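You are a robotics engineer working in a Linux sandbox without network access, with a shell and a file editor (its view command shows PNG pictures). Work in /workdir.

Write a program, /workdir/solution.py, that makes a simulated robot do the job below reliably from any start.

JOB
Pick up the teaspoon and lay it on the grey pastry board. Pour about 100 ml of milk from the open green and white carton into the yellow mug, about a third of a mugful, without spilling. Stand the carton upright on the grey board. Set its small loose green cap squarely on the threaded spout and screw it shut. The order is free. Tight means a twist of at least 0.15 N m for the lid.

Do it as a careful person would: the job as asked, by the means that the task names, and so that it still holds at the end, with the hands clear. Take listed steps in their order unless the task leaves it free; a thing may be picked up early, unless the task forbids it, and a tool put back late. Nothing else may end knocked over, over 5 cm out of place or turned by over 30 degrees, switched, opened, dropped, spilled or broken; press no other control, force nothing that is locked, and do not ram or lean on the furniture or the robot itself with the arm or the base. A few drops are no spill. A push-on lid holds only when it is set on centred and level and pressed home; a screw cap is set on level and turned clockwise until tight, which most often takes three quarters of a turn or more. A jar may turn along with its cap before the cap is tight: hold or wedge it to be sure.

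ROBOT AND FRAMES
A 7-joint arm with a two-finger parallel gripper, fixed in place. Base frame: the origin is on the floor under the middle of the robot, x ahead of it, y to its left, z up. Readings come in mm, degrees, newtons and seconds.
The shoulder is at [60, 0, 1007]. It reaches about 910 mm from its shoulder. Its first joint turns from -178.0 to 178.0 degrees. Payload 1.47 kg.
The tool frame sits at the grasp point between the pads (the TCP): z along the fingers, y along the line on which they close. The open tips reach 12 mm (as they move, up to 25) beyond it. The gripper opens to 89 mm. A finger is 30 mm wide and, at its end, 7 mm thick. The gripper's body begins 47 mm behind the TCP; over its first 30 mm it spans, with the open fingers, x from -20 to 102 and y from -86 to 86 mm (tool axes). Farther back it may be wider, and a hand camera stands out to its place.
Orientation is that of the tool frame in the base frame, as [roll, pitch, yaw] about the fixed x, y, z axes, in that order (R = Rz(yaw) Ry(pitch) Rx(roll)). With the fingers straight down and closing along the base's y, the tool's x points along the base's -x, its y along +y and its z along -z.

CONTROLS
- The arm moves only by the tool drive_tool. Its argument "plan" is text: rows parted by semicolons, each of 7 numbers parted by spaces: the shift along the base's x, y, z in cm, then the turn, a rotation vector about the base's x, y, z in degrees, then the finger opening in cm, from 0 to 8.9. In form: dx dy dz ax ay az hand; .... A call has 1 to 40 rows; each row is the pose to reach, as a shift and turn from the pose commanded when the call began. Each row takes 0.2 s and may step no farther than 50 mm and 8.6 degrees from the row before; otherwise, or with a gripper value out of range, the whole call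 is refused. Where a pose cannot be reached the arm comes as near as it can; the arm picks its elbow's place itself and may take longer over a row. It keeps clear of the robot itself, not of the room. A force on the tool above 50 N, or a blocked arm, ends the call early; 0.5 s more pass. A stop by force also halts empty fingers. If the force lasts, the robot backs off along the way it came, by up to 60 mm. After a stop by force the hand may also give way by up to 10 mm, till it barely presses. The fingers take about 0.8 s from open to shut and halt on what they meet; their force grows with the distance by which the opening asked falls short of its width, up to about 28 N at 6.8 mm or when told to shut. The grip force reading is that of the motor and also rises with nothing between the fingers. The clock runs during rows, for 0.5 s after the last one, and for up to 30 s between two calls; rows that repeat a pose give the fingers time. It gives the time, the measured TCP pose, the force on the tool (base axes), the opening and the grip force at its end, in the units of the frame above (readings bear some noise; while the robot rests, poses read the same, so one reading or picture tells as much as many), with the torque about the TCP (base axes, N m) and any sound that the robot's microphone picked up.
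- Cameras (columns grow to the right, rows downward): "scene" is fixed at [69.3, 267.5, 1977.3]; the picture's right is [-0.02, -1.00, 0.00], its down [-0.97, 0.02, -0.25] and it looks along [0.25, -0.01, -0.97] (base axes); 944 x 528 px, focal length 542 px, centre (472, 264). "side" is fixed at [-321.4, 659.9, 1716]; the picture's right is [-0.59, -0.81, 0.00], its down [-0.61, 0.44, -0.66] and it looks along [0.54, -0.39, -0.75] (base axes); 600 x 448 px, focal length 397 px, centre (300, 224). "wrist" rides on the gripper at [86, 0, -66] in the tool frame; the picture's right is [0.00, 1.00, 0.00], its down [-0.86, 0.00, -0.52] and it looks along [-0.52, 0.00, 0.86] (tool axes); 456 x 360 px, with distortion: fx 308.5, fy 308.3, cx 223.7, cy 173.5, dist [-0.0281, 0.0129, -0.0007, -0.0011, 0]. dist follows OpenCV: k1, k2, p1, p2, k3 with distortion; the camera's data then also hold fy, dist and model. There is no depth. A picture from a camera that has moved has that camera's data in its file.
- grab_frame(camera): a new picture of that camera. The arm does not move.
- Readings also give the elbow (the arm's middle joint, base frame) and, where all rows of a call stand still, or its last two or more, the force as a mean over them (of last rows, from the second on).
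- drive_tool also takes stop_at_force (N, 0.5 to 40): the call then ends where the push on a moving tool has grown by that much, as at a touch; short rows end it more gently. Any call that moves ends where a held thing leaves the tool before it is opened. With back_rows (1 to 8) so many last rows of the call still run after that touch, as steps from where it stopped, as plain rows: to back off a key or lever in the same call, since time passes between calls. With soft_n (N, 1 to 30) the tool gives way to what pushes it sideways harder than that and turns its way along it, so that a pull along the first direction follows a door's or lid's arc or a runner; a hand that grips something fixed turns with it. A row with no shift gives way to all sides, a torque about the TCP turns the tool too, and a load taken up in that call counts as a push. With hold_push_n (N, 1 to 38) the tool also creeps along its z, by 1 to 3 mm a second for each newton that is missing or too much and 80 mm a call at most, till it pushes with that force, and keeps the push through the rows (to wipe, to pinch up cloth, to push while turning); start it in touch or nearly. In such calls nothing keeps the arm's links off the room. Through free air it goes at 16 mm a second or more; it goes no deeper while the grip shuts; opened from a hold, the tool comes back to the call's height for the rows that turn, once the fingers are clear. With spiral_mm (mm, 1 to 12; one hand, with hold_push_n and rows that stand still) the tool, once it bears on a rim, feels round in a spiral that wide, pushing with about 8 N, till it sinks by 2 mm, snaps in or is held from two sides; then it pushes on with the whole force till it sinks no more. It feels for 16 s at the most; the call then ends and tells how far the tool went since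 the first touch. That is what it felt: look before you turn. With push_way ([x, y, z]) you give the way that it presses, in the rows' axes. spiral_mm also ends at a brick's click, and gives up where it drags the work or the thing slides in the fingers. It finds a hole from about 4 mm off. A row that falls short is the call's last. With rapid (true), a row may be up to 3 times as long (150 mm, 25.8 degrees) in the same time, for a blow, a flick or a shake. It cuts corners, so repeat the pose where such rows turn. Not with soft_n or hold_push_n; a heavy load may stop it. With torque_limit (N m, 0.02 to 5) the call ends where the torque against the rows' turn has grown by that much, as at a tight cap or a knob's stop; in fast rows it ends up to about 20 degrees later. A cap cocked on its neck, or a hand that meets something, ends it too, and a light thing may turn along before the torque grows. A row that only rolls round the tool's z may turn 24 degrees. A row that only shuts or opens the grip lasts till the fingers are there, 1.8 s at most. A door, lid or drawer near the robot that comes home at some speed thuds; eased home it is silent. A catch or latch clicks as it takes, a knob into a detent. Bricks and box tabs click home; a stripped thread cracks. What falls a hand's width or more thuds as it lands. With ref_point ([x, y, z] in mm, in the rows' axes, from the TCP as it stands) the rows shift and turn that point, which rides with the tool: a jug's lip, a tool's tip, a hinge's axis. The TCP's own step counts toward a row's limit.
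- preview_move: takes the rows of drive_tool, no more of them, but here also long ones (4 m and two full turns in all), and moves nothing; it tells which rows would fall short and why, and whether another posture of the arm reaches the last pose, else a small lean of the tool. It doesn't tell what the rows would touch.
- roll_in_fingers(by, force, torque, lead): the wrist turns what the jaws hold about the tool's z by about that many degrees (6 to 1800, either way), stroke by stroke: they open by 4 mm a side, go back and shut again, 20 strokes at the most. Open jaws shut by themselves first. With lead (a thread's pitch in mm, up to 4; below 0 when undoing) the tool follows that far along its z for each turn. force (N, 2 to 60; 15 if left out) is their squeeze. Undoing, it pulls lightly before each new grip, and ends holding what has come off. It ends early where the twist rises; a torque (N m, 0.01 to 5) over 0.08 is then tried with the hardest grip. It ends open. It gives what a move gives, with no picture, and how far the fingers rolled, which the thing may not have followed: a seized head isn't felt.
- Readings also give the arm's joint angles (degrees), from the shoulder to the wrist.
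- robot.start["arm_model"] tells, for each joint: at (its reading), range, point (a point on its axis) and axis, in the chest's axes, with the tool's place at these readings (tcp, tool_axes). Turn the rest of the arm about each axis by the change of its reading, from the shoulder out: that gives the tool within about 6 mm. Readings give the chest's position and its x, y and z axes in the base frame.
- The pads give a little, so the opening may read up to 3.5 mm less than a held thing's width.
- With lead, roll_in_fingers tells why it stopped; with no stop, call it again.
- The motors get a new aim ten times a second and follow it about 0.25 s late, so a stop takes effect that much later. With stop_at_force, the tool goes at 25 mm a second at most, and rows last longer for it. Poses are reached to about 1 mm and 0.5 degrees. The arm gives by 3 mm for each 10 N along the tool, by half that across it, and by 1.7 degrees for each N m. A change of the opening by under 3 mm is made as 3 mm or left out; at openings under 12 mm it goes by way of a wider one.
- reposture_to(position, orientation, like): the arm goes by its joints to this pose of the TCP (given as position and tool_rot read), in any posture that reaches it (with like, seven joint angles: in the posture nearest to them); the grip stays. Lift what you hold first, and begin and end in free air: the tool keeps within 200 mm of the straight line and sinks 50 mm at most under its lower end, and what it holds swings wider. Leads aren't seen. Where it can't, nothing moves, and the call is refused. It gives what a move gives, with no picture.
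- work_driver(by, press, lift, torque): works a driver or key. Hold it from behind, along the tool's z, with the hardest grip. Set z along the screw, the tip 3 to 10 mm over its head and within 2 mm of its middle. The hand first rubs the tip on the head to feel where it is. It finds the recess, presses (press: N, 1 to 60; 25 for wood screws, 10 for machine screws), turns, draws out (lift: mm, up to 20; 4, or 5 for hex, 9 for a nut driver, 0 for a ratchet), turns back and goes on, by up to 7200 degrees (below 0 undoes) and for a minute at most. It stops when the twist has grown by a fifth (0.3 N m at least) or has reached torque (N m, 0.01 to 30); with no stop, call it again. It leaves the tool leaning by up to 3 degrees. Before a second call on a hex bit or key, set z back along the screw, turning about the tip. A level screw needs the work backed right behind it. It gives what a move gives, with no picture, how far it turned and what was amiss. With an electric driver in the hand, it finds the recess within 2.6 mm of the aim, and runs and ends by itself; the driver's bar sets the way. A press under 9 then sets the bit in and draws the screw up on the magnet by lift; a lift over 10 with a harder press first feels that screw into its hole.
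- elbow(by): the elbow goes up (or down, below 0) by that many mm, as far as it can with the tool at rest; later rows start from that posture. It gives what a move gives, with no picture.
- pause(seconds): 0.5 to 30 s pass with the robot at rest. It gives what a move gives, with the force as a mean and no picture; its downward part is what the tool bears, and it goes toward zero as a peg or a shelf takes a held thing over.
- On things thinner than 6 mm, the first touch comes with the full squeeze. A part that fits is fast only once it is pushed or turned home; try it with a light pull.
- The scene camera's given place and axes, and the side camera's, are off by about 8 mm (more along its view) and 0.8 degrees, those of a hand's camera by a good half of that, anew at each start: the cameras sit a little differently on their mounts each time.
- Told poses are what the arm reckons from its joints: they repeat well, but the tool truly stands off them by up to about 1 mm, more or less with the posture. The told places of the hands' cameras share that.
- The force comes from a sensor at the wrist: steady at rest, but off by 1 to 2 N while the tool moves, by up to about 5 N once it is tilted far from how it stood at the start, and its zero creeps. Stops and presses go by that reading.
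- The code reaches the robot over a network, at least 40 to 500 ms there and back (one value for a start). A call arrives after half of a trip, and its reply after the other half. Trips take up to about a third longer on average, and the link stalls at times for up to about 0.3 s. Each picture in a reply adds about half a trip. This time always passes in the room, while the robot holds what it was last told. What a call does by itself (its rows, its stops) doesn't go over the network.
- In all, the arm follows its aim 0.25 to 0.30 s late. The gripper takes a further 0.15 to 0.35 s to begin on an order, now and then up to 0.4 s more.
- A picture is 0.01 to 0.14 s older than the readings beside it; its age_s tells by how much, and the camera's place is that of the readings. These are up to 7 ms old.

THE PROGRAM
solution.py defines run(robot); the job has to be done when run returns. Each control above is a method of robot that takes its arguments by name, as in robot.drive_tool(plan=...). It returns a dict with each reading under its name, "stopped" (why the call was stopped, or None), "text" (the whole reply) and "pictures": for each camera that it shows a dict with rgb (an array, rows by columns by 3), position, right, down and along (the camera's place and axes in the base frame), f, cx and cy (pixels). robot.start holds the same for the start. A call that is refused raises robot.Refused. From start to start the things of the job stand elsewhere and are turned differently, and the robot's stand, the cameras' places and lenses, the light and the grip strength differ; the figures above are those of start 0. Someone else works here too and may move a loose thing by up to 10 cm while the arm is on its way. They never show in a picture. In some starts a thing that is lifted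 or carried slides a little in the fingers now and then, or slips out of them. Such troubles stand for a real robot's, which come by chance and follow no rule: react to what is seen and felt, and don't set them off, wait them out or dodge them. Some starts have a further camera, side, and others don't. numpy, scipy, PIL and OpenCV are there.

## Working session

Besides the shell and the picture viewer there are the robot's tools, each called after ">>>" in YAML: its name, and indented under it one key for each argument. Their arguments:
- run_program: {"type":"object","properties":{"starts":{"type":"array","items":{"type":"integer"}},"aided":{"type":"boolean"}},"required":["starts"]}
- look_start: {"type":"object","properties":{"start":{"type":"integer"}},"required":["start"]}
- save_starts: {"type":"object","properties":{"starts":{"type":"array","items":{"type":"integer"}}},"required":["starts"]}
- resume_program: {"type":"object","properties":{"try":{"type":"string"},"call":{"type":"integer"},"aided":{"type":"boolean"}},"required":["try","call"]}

Start 0 reads:
clock: 0.0
position: [386.4, 63.7, 1224.5]
tool_rot: [-180.0, 0.0, -179.9]
wrist_force: [0.0, 0.0, 0.0]
ft_torque: [0.0, 0.0, 0.0]
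gripper_width: 88.8
gripper_force: 0.1
joint angles: [90.1, -37.2, -42.8, 91.4, -27.0, 115.1, -138.6]
elbow: [96.0, -146.1, 1263.9]
chest position: [-0.1, 0.0, 1007.1]
chest axes: [[1.0, 0.0004, 0.0], [-0.0004, 1.0, 0.0], [0.0, 0.0, 1.0]]
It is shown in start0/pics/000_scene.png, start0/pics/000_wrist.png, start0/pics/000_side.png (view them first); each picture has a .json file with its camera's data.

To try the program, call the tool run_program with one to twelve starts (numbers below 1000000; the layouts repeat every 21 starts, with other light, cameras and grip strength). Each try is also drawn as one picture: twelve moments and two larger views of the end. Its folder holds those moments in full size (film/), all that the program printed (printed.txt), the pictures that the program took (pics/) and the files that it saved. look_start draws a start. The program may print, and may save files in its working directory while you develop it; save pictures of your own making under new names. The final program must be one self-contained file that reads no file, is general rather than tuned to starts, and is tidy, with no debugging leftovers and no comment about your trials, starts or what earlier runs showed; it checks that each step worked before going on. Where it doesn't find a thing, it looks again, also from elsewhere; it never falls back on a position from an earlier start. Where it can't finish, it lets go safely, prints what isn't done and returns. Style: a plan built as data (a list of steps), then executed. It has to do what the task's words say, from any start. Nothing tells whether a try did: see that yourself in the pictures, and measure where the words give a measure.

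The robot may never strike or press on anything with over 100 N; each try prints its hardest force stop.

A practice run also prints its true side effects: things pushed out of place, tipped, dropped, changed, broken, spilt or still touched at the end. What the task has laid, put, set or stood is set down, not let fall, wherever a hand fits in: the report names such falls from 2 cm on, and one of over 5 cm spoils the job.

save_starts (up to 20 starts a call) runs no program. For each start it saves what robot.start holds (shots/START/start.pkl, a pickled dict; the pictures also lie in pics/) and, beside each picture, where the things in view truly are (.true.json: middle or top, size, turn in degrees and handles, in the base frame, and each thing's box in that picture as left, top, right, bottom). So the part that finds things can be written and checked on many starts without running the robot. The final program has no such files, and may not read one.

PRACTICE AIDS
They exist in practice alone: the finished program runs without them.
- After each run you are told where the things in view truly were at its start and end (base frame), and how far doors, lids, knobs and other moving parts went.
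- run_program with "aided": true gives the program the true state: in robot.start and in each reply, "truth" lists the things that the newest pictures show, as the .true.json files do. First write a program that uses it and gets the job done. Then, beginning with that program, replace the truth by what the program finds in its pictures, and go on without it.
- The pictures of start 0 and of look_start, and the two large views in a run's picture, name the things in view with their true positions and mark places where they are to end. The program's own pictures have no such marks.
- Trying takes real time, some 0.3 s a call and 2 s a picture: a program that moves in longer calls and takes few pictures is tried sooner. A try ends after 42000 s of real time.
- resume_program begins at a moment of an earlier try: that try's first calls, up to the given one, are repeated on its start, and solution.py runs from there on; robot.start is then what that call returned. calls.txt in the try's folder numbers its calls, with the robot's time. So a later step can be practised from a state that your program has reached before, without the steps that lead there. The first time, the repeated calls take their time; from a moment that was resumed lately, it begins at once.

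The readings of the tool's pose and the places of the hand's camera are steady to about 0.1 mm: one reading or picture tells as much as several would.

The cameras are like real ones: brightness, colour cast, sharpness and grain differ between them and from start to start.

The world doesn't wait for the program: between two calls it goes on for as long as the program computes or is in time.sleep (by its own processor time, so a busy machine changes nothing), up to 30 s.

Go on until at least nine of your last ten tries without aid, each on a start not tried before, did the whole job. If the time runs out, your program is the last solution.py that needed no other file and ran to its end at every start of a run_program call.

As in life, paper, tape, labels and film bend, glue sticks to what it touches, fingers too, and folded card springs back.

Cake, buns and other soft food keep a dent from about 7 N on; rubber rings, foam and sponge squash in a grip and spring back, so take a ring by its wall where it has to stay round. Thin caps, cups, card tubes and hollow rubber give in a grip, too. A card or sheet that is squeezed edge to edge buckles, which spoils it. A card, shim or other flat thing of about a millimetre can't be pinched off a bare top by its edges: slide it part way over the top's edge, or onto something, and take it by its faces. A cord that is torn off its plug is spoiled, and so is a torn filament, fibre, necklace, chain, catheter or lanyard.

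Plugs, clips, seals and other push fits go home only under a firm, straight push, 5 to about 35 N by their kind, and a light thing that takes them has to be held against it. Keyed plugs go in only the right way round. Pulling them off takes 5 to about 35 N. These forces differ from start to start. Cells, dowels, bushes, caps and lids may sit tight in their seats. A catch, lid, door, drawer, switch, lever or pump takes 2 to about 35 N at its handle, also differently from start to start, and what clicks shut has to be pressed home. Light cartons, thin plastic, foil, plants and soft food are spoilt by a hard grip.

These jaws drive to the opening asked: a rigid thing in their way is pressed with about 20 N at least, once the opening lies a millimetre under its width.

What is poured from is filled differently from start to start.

```bash
cd /workdir; ls -laR . | head -50; cat start0/pics/*.json; nproc; python3 -c "import cv2, scipy, numpy; print(cv2.__version__, scipy.__version__, numpy.__version__)"; python3 --version
```

```text
.:
total 16
drwxr-xr-x  4 agent agent 4096 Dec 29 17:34 .
drwxr-xr-x 22 root  root  4096 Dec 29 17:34 ..
drwxr-xr-x  2 agent agent 4096 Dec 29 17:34 pics
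drwxr-xr-x  3 agent agent 4096 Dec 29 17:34 start0

./pics:
total 8
drwxr-xr-x 2 agent agent 4096 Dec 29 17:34 .
drwxr-xr-x 4 agent agent 4096 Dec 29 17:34 ..

./start0:
total 12
drwxr-xr-x 3 agent agent 4096 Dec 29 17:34 .
drwxr-xr-x 4 agent agent 4096 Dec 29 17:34 ..
drwxr-xr-x 2 agent agent 4096 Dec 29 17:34 pics

./start0/pics:
total 1552
drwxr-xr-x 2 agent agent   4096 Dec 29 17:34 .
drwxr-xr-x 3 agent agent   4096 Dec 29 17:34 ..
-rw-r--r-- 1 agent agent    193 Jan  1  1970 000_scene.json
-rw-r--r-- 1 agent agent 788353 Jan  1  1970 000_scene.png
-rw-r--r-- 1 agent agent    198 Jan  1  1970 000_side.json
-rw-r--r-- 1 agent agent 496649 Jan  1  1970 000_side.png
-rw-r--r-- 1 agent agent    273 Jan  1  1970 000_wrist.json
-rw-r--r-- 1 agent agent 277601 Jan  1  1970 000_wrist.png
{"position": [69.3, 267.5, 1977.3], "right": [-0.0217, -0.9998, 0.0], "down": [-0.9675, 0.021, -0.252], "along": [0.2519, -0.0055, -0.9677], "f": 541.6, "cx": 472.0, "cy": 264.0, "age_s": 0.09}{"position": [-321.4, 659.9, 1716.0], "right": [-0.5855, -0.8107, 0.0], "down": [-0.6063, 0.4378, -0.6639], "along": [0.5382, -0.3887, -0.7478], "f": 397.1, "cx": 300.0, "cy": 224.0, "age_s": 0.092}{"position": [299.6, 63.7, 1290.6], "right": [-0.0003, 1.0, -0.0001], "down": [0.8562, 0.0003, 0.5165], "along": [0.5165, 0.0002, -0.8562], "f": 308.5, "cx": 223.7, "cy": 173.5, "fy": 308.3, "dist": [-0.0281, 0.0129, -0.0007, -0.0011, 0], "model": "radial", "age_s": 0.047}2
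4.12.0 1.16.1 2.3.5
Python 3.13.15
```

View /workdir/start0/pics/000_scene.png

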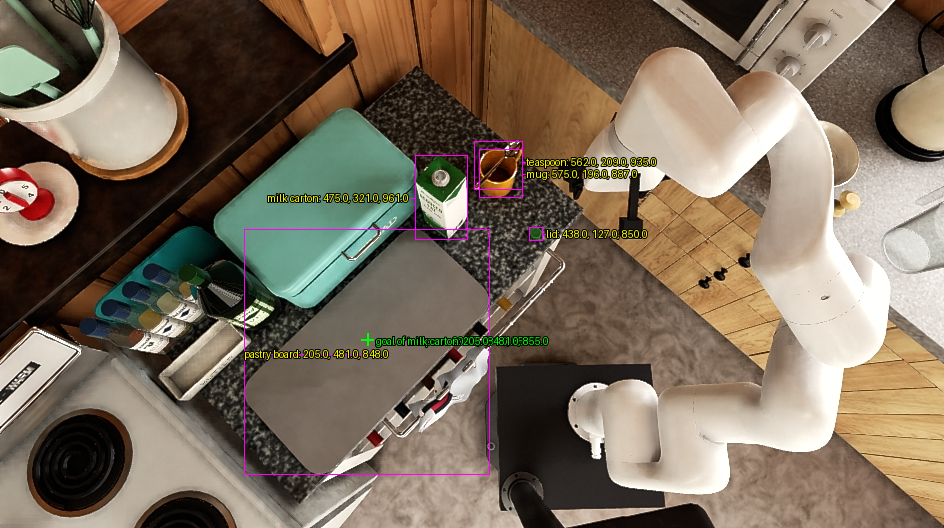

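View /workdir/start0/pics/000_wrist.png

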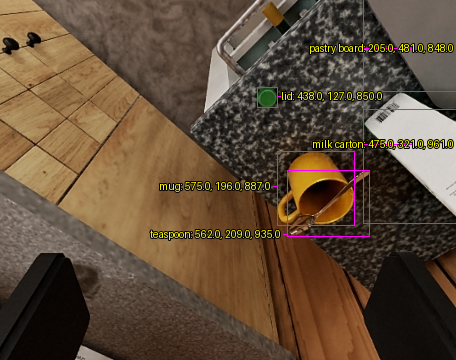

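View /workdir/start0/pics/000_side.png

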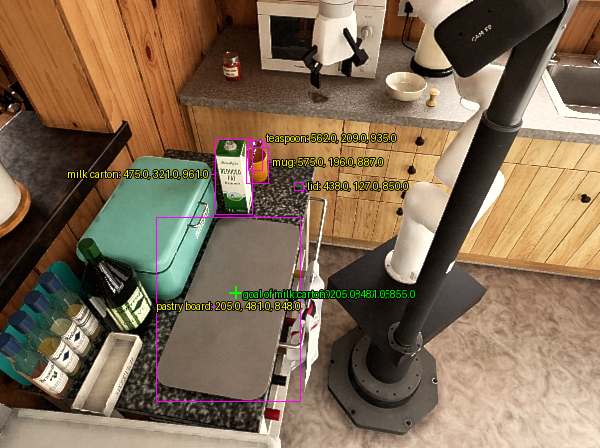

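>>> save_starts:
  starts: [0,1,2,3,4,5,6,7,8,9,10,11,12,13,14,15,16,17,18,19]

```text
shots/0: start.pkl, pics/000_scene.true.json, pics/000_wrist.true.json, pics/000_side.true.json
shots/1: start.pkl, pics/000_scene.true.json, pics/000_wrist.true.json, pics/000_side.true.json
shots/2: start.pkl, pics/000_scene.true.json, pics/000_wrist.true.json, pics/000_side.true.json
shots/3: start.pkl, pics/000_scene.true.json, pics/000_wrist.true.json, pics/000_side.true.json
shots/4: start.pkl, pics/000_scene.true.json, pics/000_wrist.true.json, pics/000_side.true.json
shots/5: start.pkl, pics/000_scene.true.json, pics/000_wrist.true.json, pics/000_side.true.json
shots/6: start.pkl, pics/000_scene.true.json, pics/000_wrist.true.json, pics/000_side.true.json
shots/7: start.pkl, pics/000_scene.true.json, pics/000_wrist.true.json, pics/000_side.true.json
shots/8: start.pkl, pics/000_scene.true.json, pics/000_wrist.true.json, pics/000_side.true.json
shots/9: start.pkl, pics/000_scene.true.json, pics/000_wrist.true.json, pics/000_side.true.json
shots/10: start.pkl, pics/000_scene.true.json, pics/000_wrist.true.json, pics/000_side.true.json
shots/11: start.pkl, pics/000_scene.true.json, pics/000_wrist.true.json, pics/000_side.true.json
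shots/12: start.pkl, pics/000_scene.true.json, pics/000_wrist.true.json, pics/000_side.true.json
shots/13: start.pkl, pics/000_scene.true.json, pics/000_wrist.true.json, pics/000_side.true.json
shots/14: start.pkl, pics/000_scene.true.json, pics/000_wrist.true.json, pics/000_side.true.json
shots/15: start.pkl, pics/000_scene.true.json, pics/000_wrist.true.json, pics/000_side.true.json
shots/16: start.pkl, pics/000_scene.true.json, pics/000_wrist.true.json, pics/000_side.true.json
shots/17: start.pkl, pics/000_scene.true.json, pics/000_wrist.true.json, pics/000_side.true.json
shots/18: start.pkl, pics/000_scene.true.json, pics/000_wrist.true.json, pics/000_side.true.json
shots/19: start.pkl, pics/000_scene.true.json, pics/000_wrist.true.json, pics/000_side.true.json
```

```bash
cd /workdir; ls; ls shots shots/0 shots/0/*; cat shots/0/pics/*.true.json; pip list 2>/dev/null
```

```text
pics
shots
start0
shots/0/start.pkl

shots:
0
1
10
11
12
13
14
15
16
17
18
19
2
3
4
5
6
7
8
9

shots/0:
pics
start.pkl

shots/0/pics:
000_scene.json
000_scene.png
000_scene.true.json
000_side.json
000_side.png
000_side.true.json
000_wrist.json
000_wrist.png
000_wrist.true.json
{"time_s": 0.0, "things": [{"name": "teaspoon", "centre": [562.0, 209.0, 935.0], "size": [140.0, 29.0, 14.0], "yaw": -45.0, "tilt": 1, "foot_top_z": [926.0, 943.0], "handles": [[548.0, 223.0, 934.0]], "box": [474, 141, 522, 189]}, {"name": "pastry board", "centre": [205.0, 481.0, 848.0], "size": [500.0, 250.0, 7.0], "yaw": -45.0, "tilt": 0, "foot_top_z": [845.0, 852.0], "box": [244, 229, 489, 474]}, {"name": "milk carton", "centre": [475.0, 321.0, 961.0], "size": [69.0, 69.0, 233.0], "yaw": 50.0, "tilt": 0, "foot_top_z": [845.0, 1078.0], "box": [415, 155, 467, 239]}, {"name": "mug", "centre": [575.0, 196.0, 887.0], "size":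 [117.0, 78.0, 84.0], "yaw": -45.0, "tilt": 0, "foot_top_z": [845.0, 929.0], "handles": [[612.0, 159.0, 893.0]], "box": [479, 149, 522, 197]}, {"name": "lid", "centre": [438.0, 127.0, 850.0], "size": [27.0, 27.0, 11.0], "yaw": -45.0, "tilt": 0, "foot_top_z": [845.0, 856.0], "box": [529, 227, 542, 240]}]}{"time_s": 0.0, "things": [{"name": "teaspoon", "centre": [562.0, 209.0, 935.0], "size": [140.0, 29.0, 14.0], "yaw": -45.0, "tilt": 1, "foot_top_z": [926.0, 943.0], "handles": [[548.0, 223.0, 934.0]], "box": [248, 140, 262, 170]}, {"name": "pastry board", "centre": [205.0, 481.0, 848.0], "size": [500.0, 250.0, 7.0], "yaw": -45.0, "tilt": 0, "foot_top_z": [845.0, 852.0], "box": [156, 217, 300, 401]}, {"name": "milk carton", "centre": [475.0, 321.0, 961.0], "size": [69.0, 69.0, 233.0], "yaw": 50.0, "tilt": 0, "foot_top_z": [845.0, 1078.0], "box": [215, 139, 252, 214]}, {"name": "mug", "centre": [575.0, 196.0, 887.0], "size": [117.0, 78.0, 84.0], "yaw": -45.0, "tilt": 0, "foot_top_z": [845.0, 929.0], "handles": [[612.0, 159.0, 893.0]], "box": [246, 147, 268, 183]}, {"name": "lid", "centre": [438.0, 127.0, 850.0], "size": [27.0, 27.0, 11.0], "yaw": -45.0, "tilt": 0, "foot_top_z": [845.0, 856.0], "box": [294, 182, 303, 190]}]}{"time_s": 0.0, "things": [{"name": "teaspoon", "centre": [562.0, 209.0, 935.0], "size": [140.0, 29.0, 14.0], "yaw": -45.0, "tilt": 1, "foot_top_z": [926.0, 943.0], "handles": [[548.0, 223.0, 934.0]], "box": [287, 170, 369, 236]}, {"name": "pastry board", "centre": [205.0, 481.0, 848.0], "size": [500.0, 250.0, 7.0], "yaw": -45.0, "tilt": 0, "foot_top_z": [845.0, 852.0], "box": [363, -15, 462, 109]}, {"name": "milk carton", "centre": [475.0, 321.0, 961.0], "size": [69.0, 69.0, 233.0], "yaw": 50.0, "tilt": 0, "foot_top_z": [845.0, 1078.0], "box": [363, 91,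 462, 223]}, {"name": "mug", "centre": [575.0, 196.0, 887.0], "size": [117.0, 78.0, 84.0], "yaw": -45.0, "tilt": 0, "foot_top_z": [845.0, 929.0], "handles": [[612.0, 159.0, 893.0]], "box": [277, 151, 354, 225]}, {"name": "lid", "centre": [438.0, 127.0, 850.0], "size": [27.0, 27.0, 11.0], "yaw": -45.0, "tilt": 0, "foot_top_z": [845.0, 856.0], "box": [257, 87, 277, 107]}]}
```

>>> save_starts:
  starts: [20,21,22,23,24,25,26,27,28,29,30,31,32,33,34,35,36,37,38,39]

```text
shots/20: start.pkl, pics/000_scene.true.json, pics/000_wrist.true.json, pics/000_side.true.json
shots/21: start.pkl, pics/000_scene.true.json, pics/000_wrist.true.json, pics/000_side.true.json
shots/22: start.pkl, pics/000_scene.true.json, pics/000_wrist.true.json, pics/000_side.true.json
shots/23: start.pkl, pics/000_scene.true.json, pics/000_wrist.true.json, pics/000_side.true.json
shots/24: start.pkl, pics/000_scene.true.json, pics/000_wrist.true.json, pics/000_side.true.json
shots/25: start.pkl, pics/000_scene.true.json, pics/000_wrist.true.json, pics/000_side.true.json
shots/26: start.pkl, pics/000_scene.true.json, pics/000_wrist.true.json, pics/000_side.true.json
shots/27: start.pkl, pics/000_scene.true.json, pics/000_wrist.true.json, pics/000_side.true.json
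shots/28: start.pkl, pics/000_scene.true.json, pics/000_wrist.true.json, pics/000_side.true.json
shots/29: start.pkl, pics/000_scene.true.json, pics/000_wrist.true.json, pics/000_side.true.json
shots/30: start.pkl, pics/000_scene.true.json, pics/000_wrist.true.json, pics/000_side.true.json
shots/31: start.pkl, pics/000_scene.true.json, pics/000_wrist.true.json, pics/000_side.true.json
shots/32: start.pkl, pics/000_scene.true.json, pics/000_wrist.true.json, pics/000_side.true.json
shots/33: start.pkl, pics/000_scene.true.json, pics/000_wrist.true.json, pics/000_side.true.json
shots/34: start.pkl, pics/000_scene.true.json, pics/000_wrist.true.json, pics/000_side.true.json
shots/35: start.pkl, pics/000_scene.true.json, pics/000_wrist.true.json, pics/000_side.true.json
shots/36: start.pkl, pics/000_scene.true.json, pics/000_wrist.true.json, pics/000_side.true.json
shots/37: start.pkl, pics/000_scene.true.json, pics/000_wrist.true.json, pics/000_side.true.json
shots/38: start.pkl, pics/000_scene.true.json, pics/000_wrist.true.json, pics/000_side.true.json
shots/39: start.pkl, pics/000_scene.true.json, pics/000_wrist.true.json, pics/000_side.true.json
```

```bash
cd /workdir; cat > dump.py <<'E'
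import pickle, json, glob, numpy as np, os
s=pickle.load(open('shots/0/start.pkl','rb'))
for k,v in s.items():
    if k=='pictures':
        for c,p in v.items(): print(c,{a:(b if a!='rgb' else b.shape) for a,b in p.items()})
    else: print(k,v)
for i in range(40):
    if not os.path.exists(f'shots/{i}'): continue
    s=pickle.load(open(f'shots/{i}/start.pkl','rb'))
    t=json.load(open(f'shots/{i}/pics/000_scene.true.json'))
    print(i, s['position'], s['tool_rot'], list(s['pictures']), s['pictures']['scene']['position'], s['pictures']['scene']['rgb'].shape)
    for th in t['things']: print('    ',th['name'],th['centre'],th['size'],th['yaw'],th['tilt'],th['foot_top_z'],th.get('handles'))
E
python3 dump.py
```

```text
stopped None
text clock: 0.0
position: [386.4, 63.7, 1224.5]
tool_rot: [-180.0, 0.0, -179.9]
wrist_force: [0.0, 0.0, 0.0]
ft_torque: [0.0, 0.0, 0.0]
gripper_width: 88.8
gripper_force: 0.1
joint angles: [90.1, -37.2, -42.8, 91.4, -27.0, 115.1, -138.6]
elbow: [96.0, -146.1, 1263.9]
chest position: [-0.1, 0.0, 1007.1]
chest axes: [[1.0, 0.0004, 0.0], [-0.0004, 1.0, 0.0], [0.0, 0.0, 1.0]]
clock 0.0
position [386.4, 63.7, 1224.5]
tool_rot [-180.0, 0.0, -179.9]
wrist_force [0.0, 0.0, 0.0]
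ft_torque [0.0, 0.0, 0.0]
gripper_width 88.8
gripper_force 0.1
joint angles [90.1, -37.2, -42.8, 91.4, -27.0, 115.1, -138.6]
elbow [96.0, -146.1, 1263.9]
chest position [-0.1, 0.0, 1007.1]
chest axes [[1.0, 0.0004, 0.0], [-0.0004, 1.0, 0.0], [0.0, 0.0, 1.0]]
scene {'position': array([  69.3,  267.5, 1977.3]), 'right': array([-0.0217, -0.9998,  0.    ]), 'down': array([-0.9675,  0.021 , -0.252 ]), 'along': array([ 0.2519, -0.0055, -0.9677]), 'f': 541.6, 'cx': 472.0, 'cy': 264.0, 'age_s': 0.09, 'rgb': (528, 944, 3)}
wrist {'position': array([ 299.6,   63.7, 1290.6]), 'right': array([-3.e-04,  1.e+00, -1.e-04]), 'down': array([8.562e-01, 3.000e-04, 5.165e-01]), 'along': array([ 5.165e-01,  2.000e-04, -8.562e-01]), 'f': 308.5, 'cx': 223.7, 'cy': 173.5, 'fy': 308.3, 'dist': array([-0.0281,  0.0129, -0.0007, -0.0011,  0.    ]), 'model': 'radial', 'age_s': 0.047, 'rgb': (360, 456, 3)}
side {'position': array([-321.4,  659.9, 1716. ]), 'right': array([-0.5855, -0.8107,  0.    ]), 'down': array([-0.6063,  0.4378, -0.6639]), 'along': array([ 0.5382, -0.3887, -0.7478]), 'f': 397.1, 'cx': 300.0, 'cy': 224.0, 'age_s': 0.092, 'rgb': (448, 600, 3)}
arm_model {'at': [90.09, -37.19, -42.81, 91.39, -26.98, 115.11, -138.55], 'range': [[-175.0, 175.0], [-116.0, 118.0], [-175.0, 175.0], [-3.0, 181.0], [-175.0, 175.0], [-95.0, 178.0], [-175.0, 175.0]], 'point': [[60.0, 0.0, 0.0], [60.0, 0.0, 0.0], [60.3, -177.1, 233.4], [95.9, -146.4, 256.7], [329.6, 13.4, 464.5], [329.6, 13.4, 464.5], [386.5, 63.7, 367.4]], 'axis': [[0.0, 0.0, 1.0], [-1.0, -0.0015, 0.0], [0.0009, -0.6044, 0.7967], [-0.7344, 0.5403, 0.4107], [0.6785, 0.5999, 0.424], [-0.6623, 0.7492, -0.0001], [-0.0002, -0.0004, -1.0]], 'slides': [False, False, False, False, False, False, False], 'tcp': [386.5, 63.6, 217.6], 'tool_axes': [[-1.0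, -0.0005, 0.0002], [-0.0005, 1.0, -0.0004], [-0.0002, -0.0004, -1.0]]}
0 [386.4, 63.7, 1224.5] [-180.0, 0.0, -179.9] ['scene', 'wrist', 'side'] [  69.3  267.5 1977.3] (528, 944, 3)
     teaspoon [562.0, 209.0, 935.0] [140.0, 29.0, 14.0] -45.0 1 [926.0, 943.0] [[548.0, 223.0, 934.0]]
     pastry board [205.0, 481.0, 848.0] [500.0, 250.0, 7.0] -45.0 0 [845.0, 852.0] None
     milk carton [475.0, 321.0, 961.0] [69.0, 69.0, 233.0] 50.0 0 [845.0, 1078.0] None
     mug [575.0, 196.0, 887.0] [117.0, 78.0, 84.0] -45.0 0 [845.0, 929.0] [[612.0, 159.0, 893.0]]
     lid [438.0, 127.0, 850.0] [27.0, 27.0, 11.0] -45.0 0 [845.0, 856.0] None
1 [313.2, 238.8, 1275.4] [-180.0, 0.0, 180.0] ['scene', 'wrist', 'side'] [ 463.8  536.2 1930.6] (528, 944, 3)
     teaspoon [597.0, 174.0, 935.0] [140.0, 29.0, 14.0] -45.0 1 [926.0, 943.0] [[583.0, 187.0, 934.0]]
     pastry board [240.0, 446.0, 848.0] [500.0, 250.0, 7.0] -45.0 0 [845.0, 852.0] None
     milk carton [426.0, 197.0, 961.0] [69.0, 69.0, 233.0] -62.0 0 [845.0, 1078.0] None
     mug [611.0, 160.0, 887.0] [117.0, 78.0, 84.0] -45.0 0 [845.0, 929.0] [[647.0, 124.0, 893.0]]
2 [309.4, 83.1, 1289.5] [179.9, 0.0, -180.0] ['scene', 'wrist', 'side'] [ 431.5  258.8 1975.4] (528, 944, 3)
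     teaspoon [597.0, 174.0, 935.0] [140.0, 29.0, 14.0] -45.0 1 [926.0, 943.0] [[583.0, 187.0, 934.0]]
     pastry board [240.0, 445.0, 848.0] [500.0, 250.0, 7.0] -45.0 0 [845.0, 852.0] None
     milk carton [441.0, 192.0, 961.0] [69.0, 69.0, 233.0] 117.0 0 [845.0, 1078.0] None
     mug [611.0, 160.0, 887.0] [117.0, 78.0, 84.0] -45.0 0 [845.0, 929.0] [[647.0, 124.0, 893.0]]
3 [318.4, -218.4, 1224.0] [-180.0, 0.0, 180.0] ['scene', 'wrist', 'side'] [ 199.7 -427.5 1967.6] (528, 944, 3)
     teaspoon [138.0, -562.0, 935.0] [140.0, 29.0, 14.0] -135.0 1 [926.0, 943.0] [[152.0, -548.0, 934.0]]
     pastry board [410.0, -205.0, 848.0] [500.0, 250.0, 7.0] -135.0 0 [845.0, 852.0] None
     milk carton [136.0, -419.0, 961.0] [69.0, 69.0, 233.0] 149.0 0 [845.0, 1078.0] None
     mug [125.0, -575.0, 887.0] [117.0, 78.0, 84.0] -135.0 0 [845.0, 929.0] [[89.0, -612.0, 893.0]]Traceback (most recent call last):
  File "/workdir/dump.py", line 12, in <module>
    for th in t['things']: print('    ',th['name'],th['centre'],th['size'],th['yaw'],th['tilt'],th['foot_top_z'],th.get('handles'))
                                                                ~~^^^^^^^^
KeyError: 'size'
```

```bash
cd /workdir; cat > dump.py <<'E'
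import pickle, json, glob, numpy as np, os
for i in range(40):
    if not os.path.exists(f'shots/{i}'): continue
    s=pickle.load(open(f'shots/{i}/start.pkl','rb'))
    T={}
    for c in ['scene','wrist','side']:
        f=f'shots/{i}/pics/000_{c}.true.json'
        if not os.path.exists(f): continue
        for th in json.load(open(f))['things']:
            T.setdefault(th['name'],th).setdefault('cams',[]).append(c[:2])
    print(i, s['position'], s['joint angles'], len(s['pictures']), s['pictures']['scene']['position'])
    if i<22:
      for n,th in T.items(): print('    ',n[:6],th.get('centre'),th.get('yaw'),th.get('tilt'),th.get('foot_top_z'),''.join(th['cams']), '' if 'size' in th else th)
E
python3 dump.py
```

```text
0 [386.4, 63.7, 1224.5] [90.1, -37.2, -42.8, 91.4, -27.0, 115.1, -138.6] 3 [  69.3  267.5 1977.3]
     teaspo [562.0, 209.0, 935.0] -45.0 1 [926.0, 943.0] scwrsi 
     pastry [205.0, 481.0, 848.0] -45.0 0 [845.0, 852.0] scwrsi 
     milk c [475.0, 321.0, 961.0] 50.0 0 [845.0, 1078.0] scwrsi 
     mug [575.0, 196.0, 887.0] -45.0 0 [845.0, 929.0] scwrsi 
     lid [438.0, 127.0, 850.0] -45.0 0 [845.0, 856.0] scwrsi 
1 [313.2, 238.8, 1275.4] [43.1, -10.9, 0.1, 75.4, 0.0, 115.5, -136.7] 3 [ 463.8  536.2 1930.6]
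     teaspo [597.0, 174.0, 935.0] -45.0 1 [926.0, 943.0] scwrsi 
     pastry [240.0, 446.0, 848.0] -45.0 0 [845.0, 852.0] scwrsi 
     milk c [426.0, 197.0, 961.0] -62.0 0 [845.0, 1078.0] scwrsi 
     mug [611.0, 160.0, 887.0] -45.0 0 [845.0, 929.0] scwrsi 
2 [309.4, 83.1, 1289.5] [72.7, -29.9, -26.9, 82.5, -15.6, 123.6, -139.8] 3 [ 431.5  258.8 1975.4]
     teaspo [597.0, 174.0, 935.0] -45.0 1 [926.0, 943.0] scwrsi 
     pastry [240.0, 445.0, 848.0] -45.0 0 [845.0, 852.0] scwrsi 
     milk c [441.0, 192.0, 961.0] 117.0 0 [845.0, 1078.0] scwrsi 
     mug [611.0, 160.0, 887.0] -45.0 0 [845.0, 929.0] scwrsi 
3 [318.4, -218.4, 1224.0] [-34.7, -18.9, -3.9, 92.7, -1.3, 106.2, 141.2] 3 [ 199.7 -427.5 1967.6]
     teaspo [138.0, -562.0, 935.0] -135.0 1 [926.0, 943.0] scwrsi 
     pastry [410.0, -205.0, 848.0] -135.0 0 [845.0, 852.0] scwrsi 
     milk c [136.0, -419.0, 961.0] 149.0 0 [845.0, 1078.0] scwrsi 
     mug [125.0, -575.0, 887.0] -135.0 0 [845.0, 929.0] scwrsi 
     bread  [495.0, -473.0, 983.0] None None None scwrsi {'name': 'bread box lid', 'centre': [495.0, -473.0, 983.0], 'handles': [[397.0, -375.0, 980.0]], 'moves': 'turns', 'axis': [0.71, 0.71, 0.0], 'pivot': [555.0, -534.0, 962.0], 'now': -0.0, 'shut_open': [0.0, 92.0], 'box': [551, 168, 819, 457], 'cams': ['sc', 'wr', 'si']}
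     oil bo [650.0, -290.0, 989.0] -143.0 0 [845.0, 1133.0] scwrsi 
4 [278.1, 287.1, 1209.7] [51.9, -16.2, 0.7, 93.0, 0.2, 103.2, -127.4] 3 [ 386.4  411.1 1980.9]
     teaspo [597.0, 174.0, 935.0] -45.0 1 [926.0, 943.0] scwrsi 
     pastry [240.0, 445.0, 848.0] -45.0 0 [845.0, 852.0] scwrsi 
     milk c [682.0, 284.0, 961.0] 149.0 0 [845.0, 1078.0] scwrsi 
     mug [611.0, 160.0, 887.0] -45.0 0 [845.0, 929.0] scwrsi 
     bread  [509.0, 530.0, 983.0] None None None scwrsi {'name': 'bread box lid', 'centre': [509.0, 530.0, 983.0], 'handles': [[411.0, 432.0, 980.0]], 'moves': 'turns', 'axis': [-0.71, 0.71, 0.0], 'pivot': [569.0, 590.0, 962.0], 'now': -0.0, 'shut_open': [0.0, 92.0], 'box': [259, 326, 519, 528], 'cams': ['sc', 'wr', 'si']}
5 [300.5, -264.3, 1188.8] [-32.9, -18.9, -11.0, 98.8, -3.6, 99.9, 136.1] 3 [ 223.7  170.9 1961. ]
     teaspo [495.0, -350.0, 935.0] -90.0 1 [926.0, 943.0] scwrsi 
     pastry [435.0, 95.0, 848.0] -90.0 0 [845.0, 852.0] scwrsi 
     milk c [611.0, -397.0, 961.0] -150.0 0 [845.0, 1078.0] scwrsi 
     mug [495.0, -369.0, 887.0] -90.0 0 [845.0, 929.0] scwrsi 
     lid [350.0, -320.0, 850.0] -90.0 0 [845.0, 856.0] scwrsi 
6 [390.7, 24.5, 1229.3] [91.1, -41.1, -43.6, 89.6, -30.9, 118.8, -140.6] 3 [ 527.7  200.5 1948.7]
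     teaspo [597.0, 174.0, 935.0] -45.0 1 [926.0, 943.0] scwrsi 
     pastry [240.0, 446.0, 848.0] -45.0 0 [845.0, 852.0] scwrsi 
     milk c [460.0, 208.0, 961.0] 30.0 0 [845.0, 1078.0] scwrsi 
     mug [611.0, 160.0, 887.0] -45.0 0 [845.0, 929.0] scwrsi 
     lid [474.0, 92.0, 850.0] -45.0 0 [845.0, 856.0] scwrsi 
7 [391.4, 9.7, 1254.3] [-96.7, -43.2, 43.8, 81.5, 36.2, 126.6, 141.9] 3 [ -67.2  406.3 1917. ]
     teaspo [597.0, 174.0, 935.0] -45.0 1 [926.0, 943.0] scwrsi 
     pastry [240.0, 445.0, 848.0] -45.0 0 [845.0, 852.0] scwrsi 
     milk c [439.0, 172.0, 961.0] -120.0 0 [845.0, 1078.0] scwrsi 
     mug [611.0, 160.0, 887.0] -45.0 0 [845.0, 929.0] scwrsi 
     lid [474.0, 92.0, 850.0] -45.0 0 [845.0, 856.0] scwrsi 
8 [155.5, 280.2, 1269.8] [70.9, -21.0, 0.2, 85.6, 0.1, 115.4, -109.0] 3 [ 416.7  249.2 1981.4]
     teaspo [633.0, 209.0, 935.0] -45.0 1 [926.0, 943.0] scwrsi 
     pastry [276.0, 481.0, 848.0] -45.0 0 [845.0, 852.0] scwrsi 
     milk c [479.0, 218.0, 961.0] 151.0 0 [845.0, 1078.0] scwrsi 
     mug [646.0, 196.0, 887.0] -45.0 0 [845.0, 929.0] scwrsi 
9 [145.1, 285.7, 1307.8] [72.5, -14.5, 0.6, 71.6, 0.2, 123.1, -106.8] 3 [ 419.9  184.4 1972.8]
     teaspo [597.0, 174.0, 935.0] -45.0 1 [926.0, 943.0] scwrsi 
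     pastry [240.0, 446.0, 848.0] -45.0 0 [845.0, 852.0] scwrsi 
     milk c [453.0, 207.0, 961.0] -19.0 0 [845.0, 1078.0] scwrsi 
     mug [611.0, 160.0, 887.0] -45.0 0 [845.0, 929.0] scwrsi 
10 [290.3, 136.2, 1296.2] [63.5, -24.0, -18.2, 80.2, -8.6, 122.3, -137.9] 3 [ 519.2  364.9 1956.4]
     teaspo [597.0, 174.0, 935.0] -45.0 1 [926.0, 943.0] scwrsi 
     pastry [240.0, 446.0, 848.0] -45.0 0 [845.0, 852.0] scwrsi 
     milk c [628.0, 304.0, 961.0] 42.0 0 [845.0, 1078.0] scwrsi 
     mug [611.0, 160.0, 887.0] -45.0 0 [845.0, 929.0] scwrsi 
11 [345.2, 185.4, 1266.0] [49.4, -14.0, -12.0, 79.8, -3.3, 114.0, -143.6] 3 [ 531.8  163.  1956.1]
     teaspo [633.0, 138.0, 935.0] -45.0 1 [926.0, 943.0] scwrsi 
     pastry [276.0, 410.0, 848.0] -45.0 0 [845.0, 852.0] scwrsi 
     milk c [473.0, 162.0, 961.0] 131.0 0 [845.0, 1078.0] scwrsi 
     mug [646.0, 125.0, 887.0] -45.0 0 [845.0, 929.0] scwrsi 
12 [300.4, 251.2, 1232.9] [45.9, -16.3, 0.3, 88.8, -0.1, 107.5, -134.0] 3 [ 335.6  221.1 1981.1]
     teaspo [597.0, 174.0, 935.0] -45.0 1 [926.0, 943.0] scwrsi 
     pastry [240.0, 446.0, 848.0] -45.0 0 [845.0, 852.0] scwrsi 
     milk c [624.0, 292.0, 961.0] -166.0 0 [845.0, 1078.0] scwrsi 
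     mug [611.0, 160.0, 887.0] -45.0 0 [845.0, 929.0] scwrsi 
     bread  [509.0, 530.0, 983.0] None None None scwrsi {'name': 'bread box lid', 'centre': [509.0, 530.0, 983.0], 'handles': [[411.0, 432.0, 980.0]], 'moves': 'turns', 'axis': [-0.71, 0.71, 0.0], 'pivot': [569.0, 591.0, 962.0], 'now': -0.0, 'shut_open': [0.0, 92.0], 'box': [427, 41, 647, 245], 'cams': ['sc', 'wr', 'si']}
     lid [474.0, 92.0, 850.0] -45.0 0 [845.0, 856.0] scwrsi 
13 [391.5, -7.8, 1221.4] [-96.1, -47.3, 42.9, 90.7, 36.2, 122.0, 137.2] 3 [ 444.2  205.  1970.2]
     teaspo [597.0, 174.0, 935.0] -45.0 1 [926.0, 943.0] scwrsi 
     pastry [240.0, 446.0, 848.0] -45.0 0 [845.0, 852.0] scwrsi 
     milk c [434.0, 197.0, 961.0] 115.0 0 [845.0, 1078.0] scwrsi 
     mug [611.0, 160.0, 887.0] -45.0 0 [845.0, 929.0] scwrsi 
     lid [474.0, 92.0, 850.0] -45.0 0 [845.0, 856.0] scwrsi 
14 [61.2, 314.6, 1254.9] [88.3, -19.7, 1.0, 87.5, 0.3, 112.2, -90.7] 3 [  51.3  478.9 1970.5]
     teaspo [597.0, 245.0, 935.0] -45.0 1 [926.0, 943.0] scwrsi 
     pastry [209.0, 501.0, 848.0] 135.0 0 [845.0, 852.0] scwrsi 
     milk c [437.0, 266.0, 961.0] -125.0 0 [845.0, 1078.0] scwrsi 
     mug [611.0, 231.0, 887.0] -45.0 0 [845.0, 929.0] scwrsi 
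15 [190.7, 257.4, 1310.9] [61.8, -15.8, 0.8, 72.2, 0.3, 123.6, -117.3] 3 [ 481.   125.8 1963.4]
     teaspo [633.0, 138.0, 935.0] -45.0 1 [926.0, 943.0] scwrsi 
     pastry [276.0, 410.0, 848.0] -45.0 0 [845.0, 852.0] scwrsi 
     milk c [443.0, 132.0, 961.0] -150.0 0 [845.0, 1078.0] scwrsi 
     mug [646.0, 125.0, 887.0] -45.0 0 [845.0, 929.0] scwrsi 
16 [385.9, 17.1, 1268.5] [87.9, -33.4, -44.5, 79.4, -27.3, 122.6, -147.1] 3 [ 396.1  219.7 1979.5]
     teaspo [597.0, 174.0, 935.0] -45.0 1 [926.0, 943.0] scwrsi 
     pastry [240.0, 446.0, 848.0] -45.0 0 [845.0, 852.0] scwrsi 
     milk c [457.0, 197.0, 961.0] -86.0 0 [845.0, 1078.0] scwrsi 
     mug [611.0, 160.0, 887.0] -45.0 0 [845.0, 929.0] scwrsi 
     lid [474.0, 92.0, 850.0] -45.0 0 [845.0, 856.0] scwrsi 
17 [374.9, -114.1, 1235.5] [-101.5, -36.4, 43.9, 88.1, 27.5, 116.9, 129.5] 3 [ 425.1  233.3 1975.7]
     teaspo [597.0, 174.0, 935.0] -45.0 1 [926.0, 943.0] scwrsi 
     pastry [240.0, 445.0, 848.0] -45.0 0 [845.0, 852.0] scwrsi 
     milk c [418.0, 185.0, 961.0] -68.0 0 [845.0, 1078.0] scwrsi 
     mug [611.0, 160.0, 887.0] -45.0 0 [845.0, 929.0] scwrsi 
     lid [474.0, 92.0, 850.0] -45.0 0 [845.0, 856.0] scwrsi 
18 [320.6, 10.1, 1307.9] [66.6, -29.3, -30.7, 75.9, -18.6, 128.3, -152.6] 3 [ 451.1  122.8 1968.8]
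     teaspo [633.0, 138.0, 935.0] -45.0 1 [926.0, 943.0] scwrsi 
     pastry [276.0, 410.0, 848.0] -45.0 0 [845.0, 852.0] scwrsi 
     milk c [436.0, 127.0, 961.0] 58.0 0 [845.0, 1078.0] scwrsi 
     mug [646.0, 125.0, 887.0] -45.0 0 [845.0, 929.0] scwrsi 
19 [201.9, 335.5, 1284.1] [58.1, -6.4, 7.7, 68.8, 1.0, 117.5, -113.8] 3 [ 359.5  448.5 1980.9]
     teaspo [668.0, 174.0, 935.0] -45.0 1 [926.0, 943.0] scwrsi 
     pastry [311.0, 446.0, 848.0] -45.0 0 [845.0, 852.0] scwrsi 
     milk c [770.0, 270.0, 961.0] 112.0 0 [845.0, 1078.0] scwrsi 
     mug [681.0, 160.0, 887.0] -45.0 0 [845.0, 929.0] scwrsi 
20 [174.5, 357.1, 1249.1] [70.7, -9.3, 1.3, 79.0, 0.2, 110.3, -108.0] 3 [ 101.2  477.4 1948.6]
     teaspo [597.0, 174.0, 935.0] -45.0 1 [926.0, 943.0] scwrsi 
     pastry [240.0, 446.0, 848.0] -45.0 0 [845.0, 852.0] scwrsi 
     milk c [663.0, 251.0, 961.0] -76.0 0 [845.0, 1078.0] scwrsi 
     mug [611.0, 160.0, 887.0] -45.0 0 [845.0, 929.0] scwrsi 
21 [362.2, 286.6, 1188.9] [43.1, -7.4, 0.4, 88.2, 0.0, 99.1, -136.5] 3 [ 482.6  369.7 1954. ]
     teaspo [562.0, 209.0, 935.0] -45.0 1 [926.0, 943.0] scwrsi 
     pastry [205.0, 481.0, 848.0] -45.0 0 [845.0, 852.0] scwrsi 
     milk c [475.0, 321.0, 961.0] 50.0 0 [845.0, 1078.0] scwrsi 
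     mug [575.0, 196.0, 887.0] -45.0 0 [845.0, 929.0] scwrsi 
     bread  [473.0, 566.0, 983.0] None None None scwrsi {'name': 'bread box lid', 'centre': [473.0, 566.0, 983.0], 'handles': [[375.0, 468.0, 980.0]], 'moves': 'turns', 'axis': [-0.71, 0.71, 0.0], 'pivot': [534.0, 626.0, 962.0], 'now': -0.0, 'shut_open': [0.0, 92.0], 'box': [466, 353, 783, 528], 'cams': ['sc', 'wr', 'si']}
     lid [438.0, 127.0, 850.0] -45.0 0 [845.0, 856.0] scwrsi 
     bread  [474.0, 566.0, 902.0] -45.0 0 [845.0, 960.0] scwrsi 
     slice  [516.0, 523.0, 856.0] None None None scwrsi {'name': 'slice of bread', 'centre': [516.0, 523.0, 856.0], 'corners': [[583.0, 525.0, 859.0], [511.0, 591.0, 856.0], [448.0, 510.0, 860.0], [518.0, 454.0, 859.0]], 'top_z': 862.0, 'cams': ['sc', 'wr', 'si']}
22 [374.9, 113.7, 1247.9] [88.4, -28.1, -41.4, 85.4, -20.0, 114.9, -138.3] 3 [ 411.6  207.8 1976.4]
23 [208.4, 331.9, 1279.5] [56.2, -7.3, 8.2, 70.8, 1.2, 116.4, -115.1] 3 [ 370.6  198.1 1981.2]
24 [-83.9, -309.2, 1240.2] [-115.2, -16.7, 0.2, 87.8, 0.0, 108.8, 65.0] 3 [ 365.4   53.  1935.2]
25 [397.4, 237.1, 1225.3] [37.9, -4.8, -2.6, 78.9, -0.2, 105.8, -144.9] 3 [ 428.4  292.7 1980.3]
26 [171.9, -270.9, 1303.3] [-63.2, -16.4, -2.8, 74.4, -0.9, 122.0, 113.5] 3 [ 157.3   77.2 1964.4]
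27 [316.5, 49.6, 1297.6] [83.4, -33.7, -32.1, 78.9, -22.1, 128.5, -138.4] 3 [ 274.3  388.2 1984.3]
28 [389.2, 42.3, 1261.4] [89.8, -32.5, -45.0, 80.9, -26.1, 120.5, -144.4] 3 [ -68.3  326.1 1924.9]
29 [300.0, 113.5, 1277.5] [68.2, -28.9, -22.2, 86.4, -12.2, 120.0, -137.6] 3 [ 511.9  218.5 1961.1]
30 [412.8, 94.1, 1211.5] [94.2, -32.3, -48.9, 90.2, -25.4, 110.4, -139.3] 3 [ 502.1  227.9 1958.2]
31 [127.1, 293.9, 1281.3] [76.4, -18.4, 0.5, 81.0, 0.1, 117.4, -103.1] 3 [ 633.8  366.1 1918.4]
32 [320.4, 12.2, 1316.1] [67.0, -27.6, -31.3, 73.0, -18.2, 129.5, -153.3] 3 [ 441.   158.6 1974.6]
33 [105.3, 341.8, 1217.3] [82.0, -18.4, 0.3, 93.6, 0.1, 104.8, -97.7] 3 [ 312.   482.3 1969.4]
34 [319.5, 25.3, 1301.3] [63.1, -28.8, -28.3, 78.6, -16.3, 126.1, -151.8] 3 [ 409.6  153.  1970.6]
35 [152.7, 360.7, 1249.1] [75.7, -9.8, -0.1, 79.6, 0.0, 110.2, -104.4] 3 [ 131.5  639.4 1945. ]
36 [380.8, 15.5, 1262.0] [88.8, -36.4, -42.9, 82.0, -28.9, 122.8, -144.6] 3 [ 462.9  112.  1964.9]
37 [377.7, 104.7, 1229.4] [89.7, -32.4, -41.5, 90.5, -22.7, 113.2, -136.4] 3 [-167.1  511.  2240.4]
38 [382.0, 293.7, 1189.0] [41.8, -3.4, 0.5, 83.9, 0.0, 99.5, -137.7] 3 [ 337.   337.7 1979.2]
39 [360.2, 244.5, 1224.2] [39.5, -9.8, -0.3, 84.2, -0.1, 105.6, -140.8] 3 [ 184.5   21.  1952.8]
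```

```bash
cd /workdir; mkdir -p v; cat > mont.py <<'E'
import sys, cv2, numpy as np
def mont(files,out,cols,scale=1.0,labels=None):
    ims=[cv2.imread(f) if isinstance(f,str) else f for f in files]
    ims=[cv2.resize(i,None,fx=scale,fy=scale,interpolation=cv2.INTER_AREA if scale<1 else cv2.INTER_CUBIC) for i in ims]
    h=max(i.shape[0] for i in ims); w=max(i.shape[1] for i in ims)
    rows=(len(ims)+cols-1)//cols
    M=np.zeros((rows*h,cols*w,3),np.uint8)
    for k,i in enumerate(ims):
        r,c=divmod(k,cols); M[r*h:r*h+i.shape[0],c*w:c*w+i.shape[1]]=i
        l=labels[k] if labels else (files[k][-28:] if isinstance(files[k],str) else str(k))
        cv2.putText(M,str(l),(c*w+3,r*h+14),0,0.45,(0,0,0),3);cv2.putText(M,str(l),(c*w+3,r*h+14),0,0.45,(0,255,255),1)
    cv2.imwrite(out,M)
if __name__=='__main__':
    mont(sys.argv[4:],sys.argv[1],int(sys.argv[2]),float(sys.argv[3]))
E
python3 mont.py v/a.png 3 0.66 $(for i in 1 2 3 4 5 6 7 8 9 10 11 12; do echo shots/$i/pics/000_scene.png; done)
python3 mont.py v/b.png 4 1 $(for i in 1 2 3 4 5 6 7 8 9 10 11 12; do echo shots/$i/pics/000_wrist.png; done)
```

```text
(no output)
```

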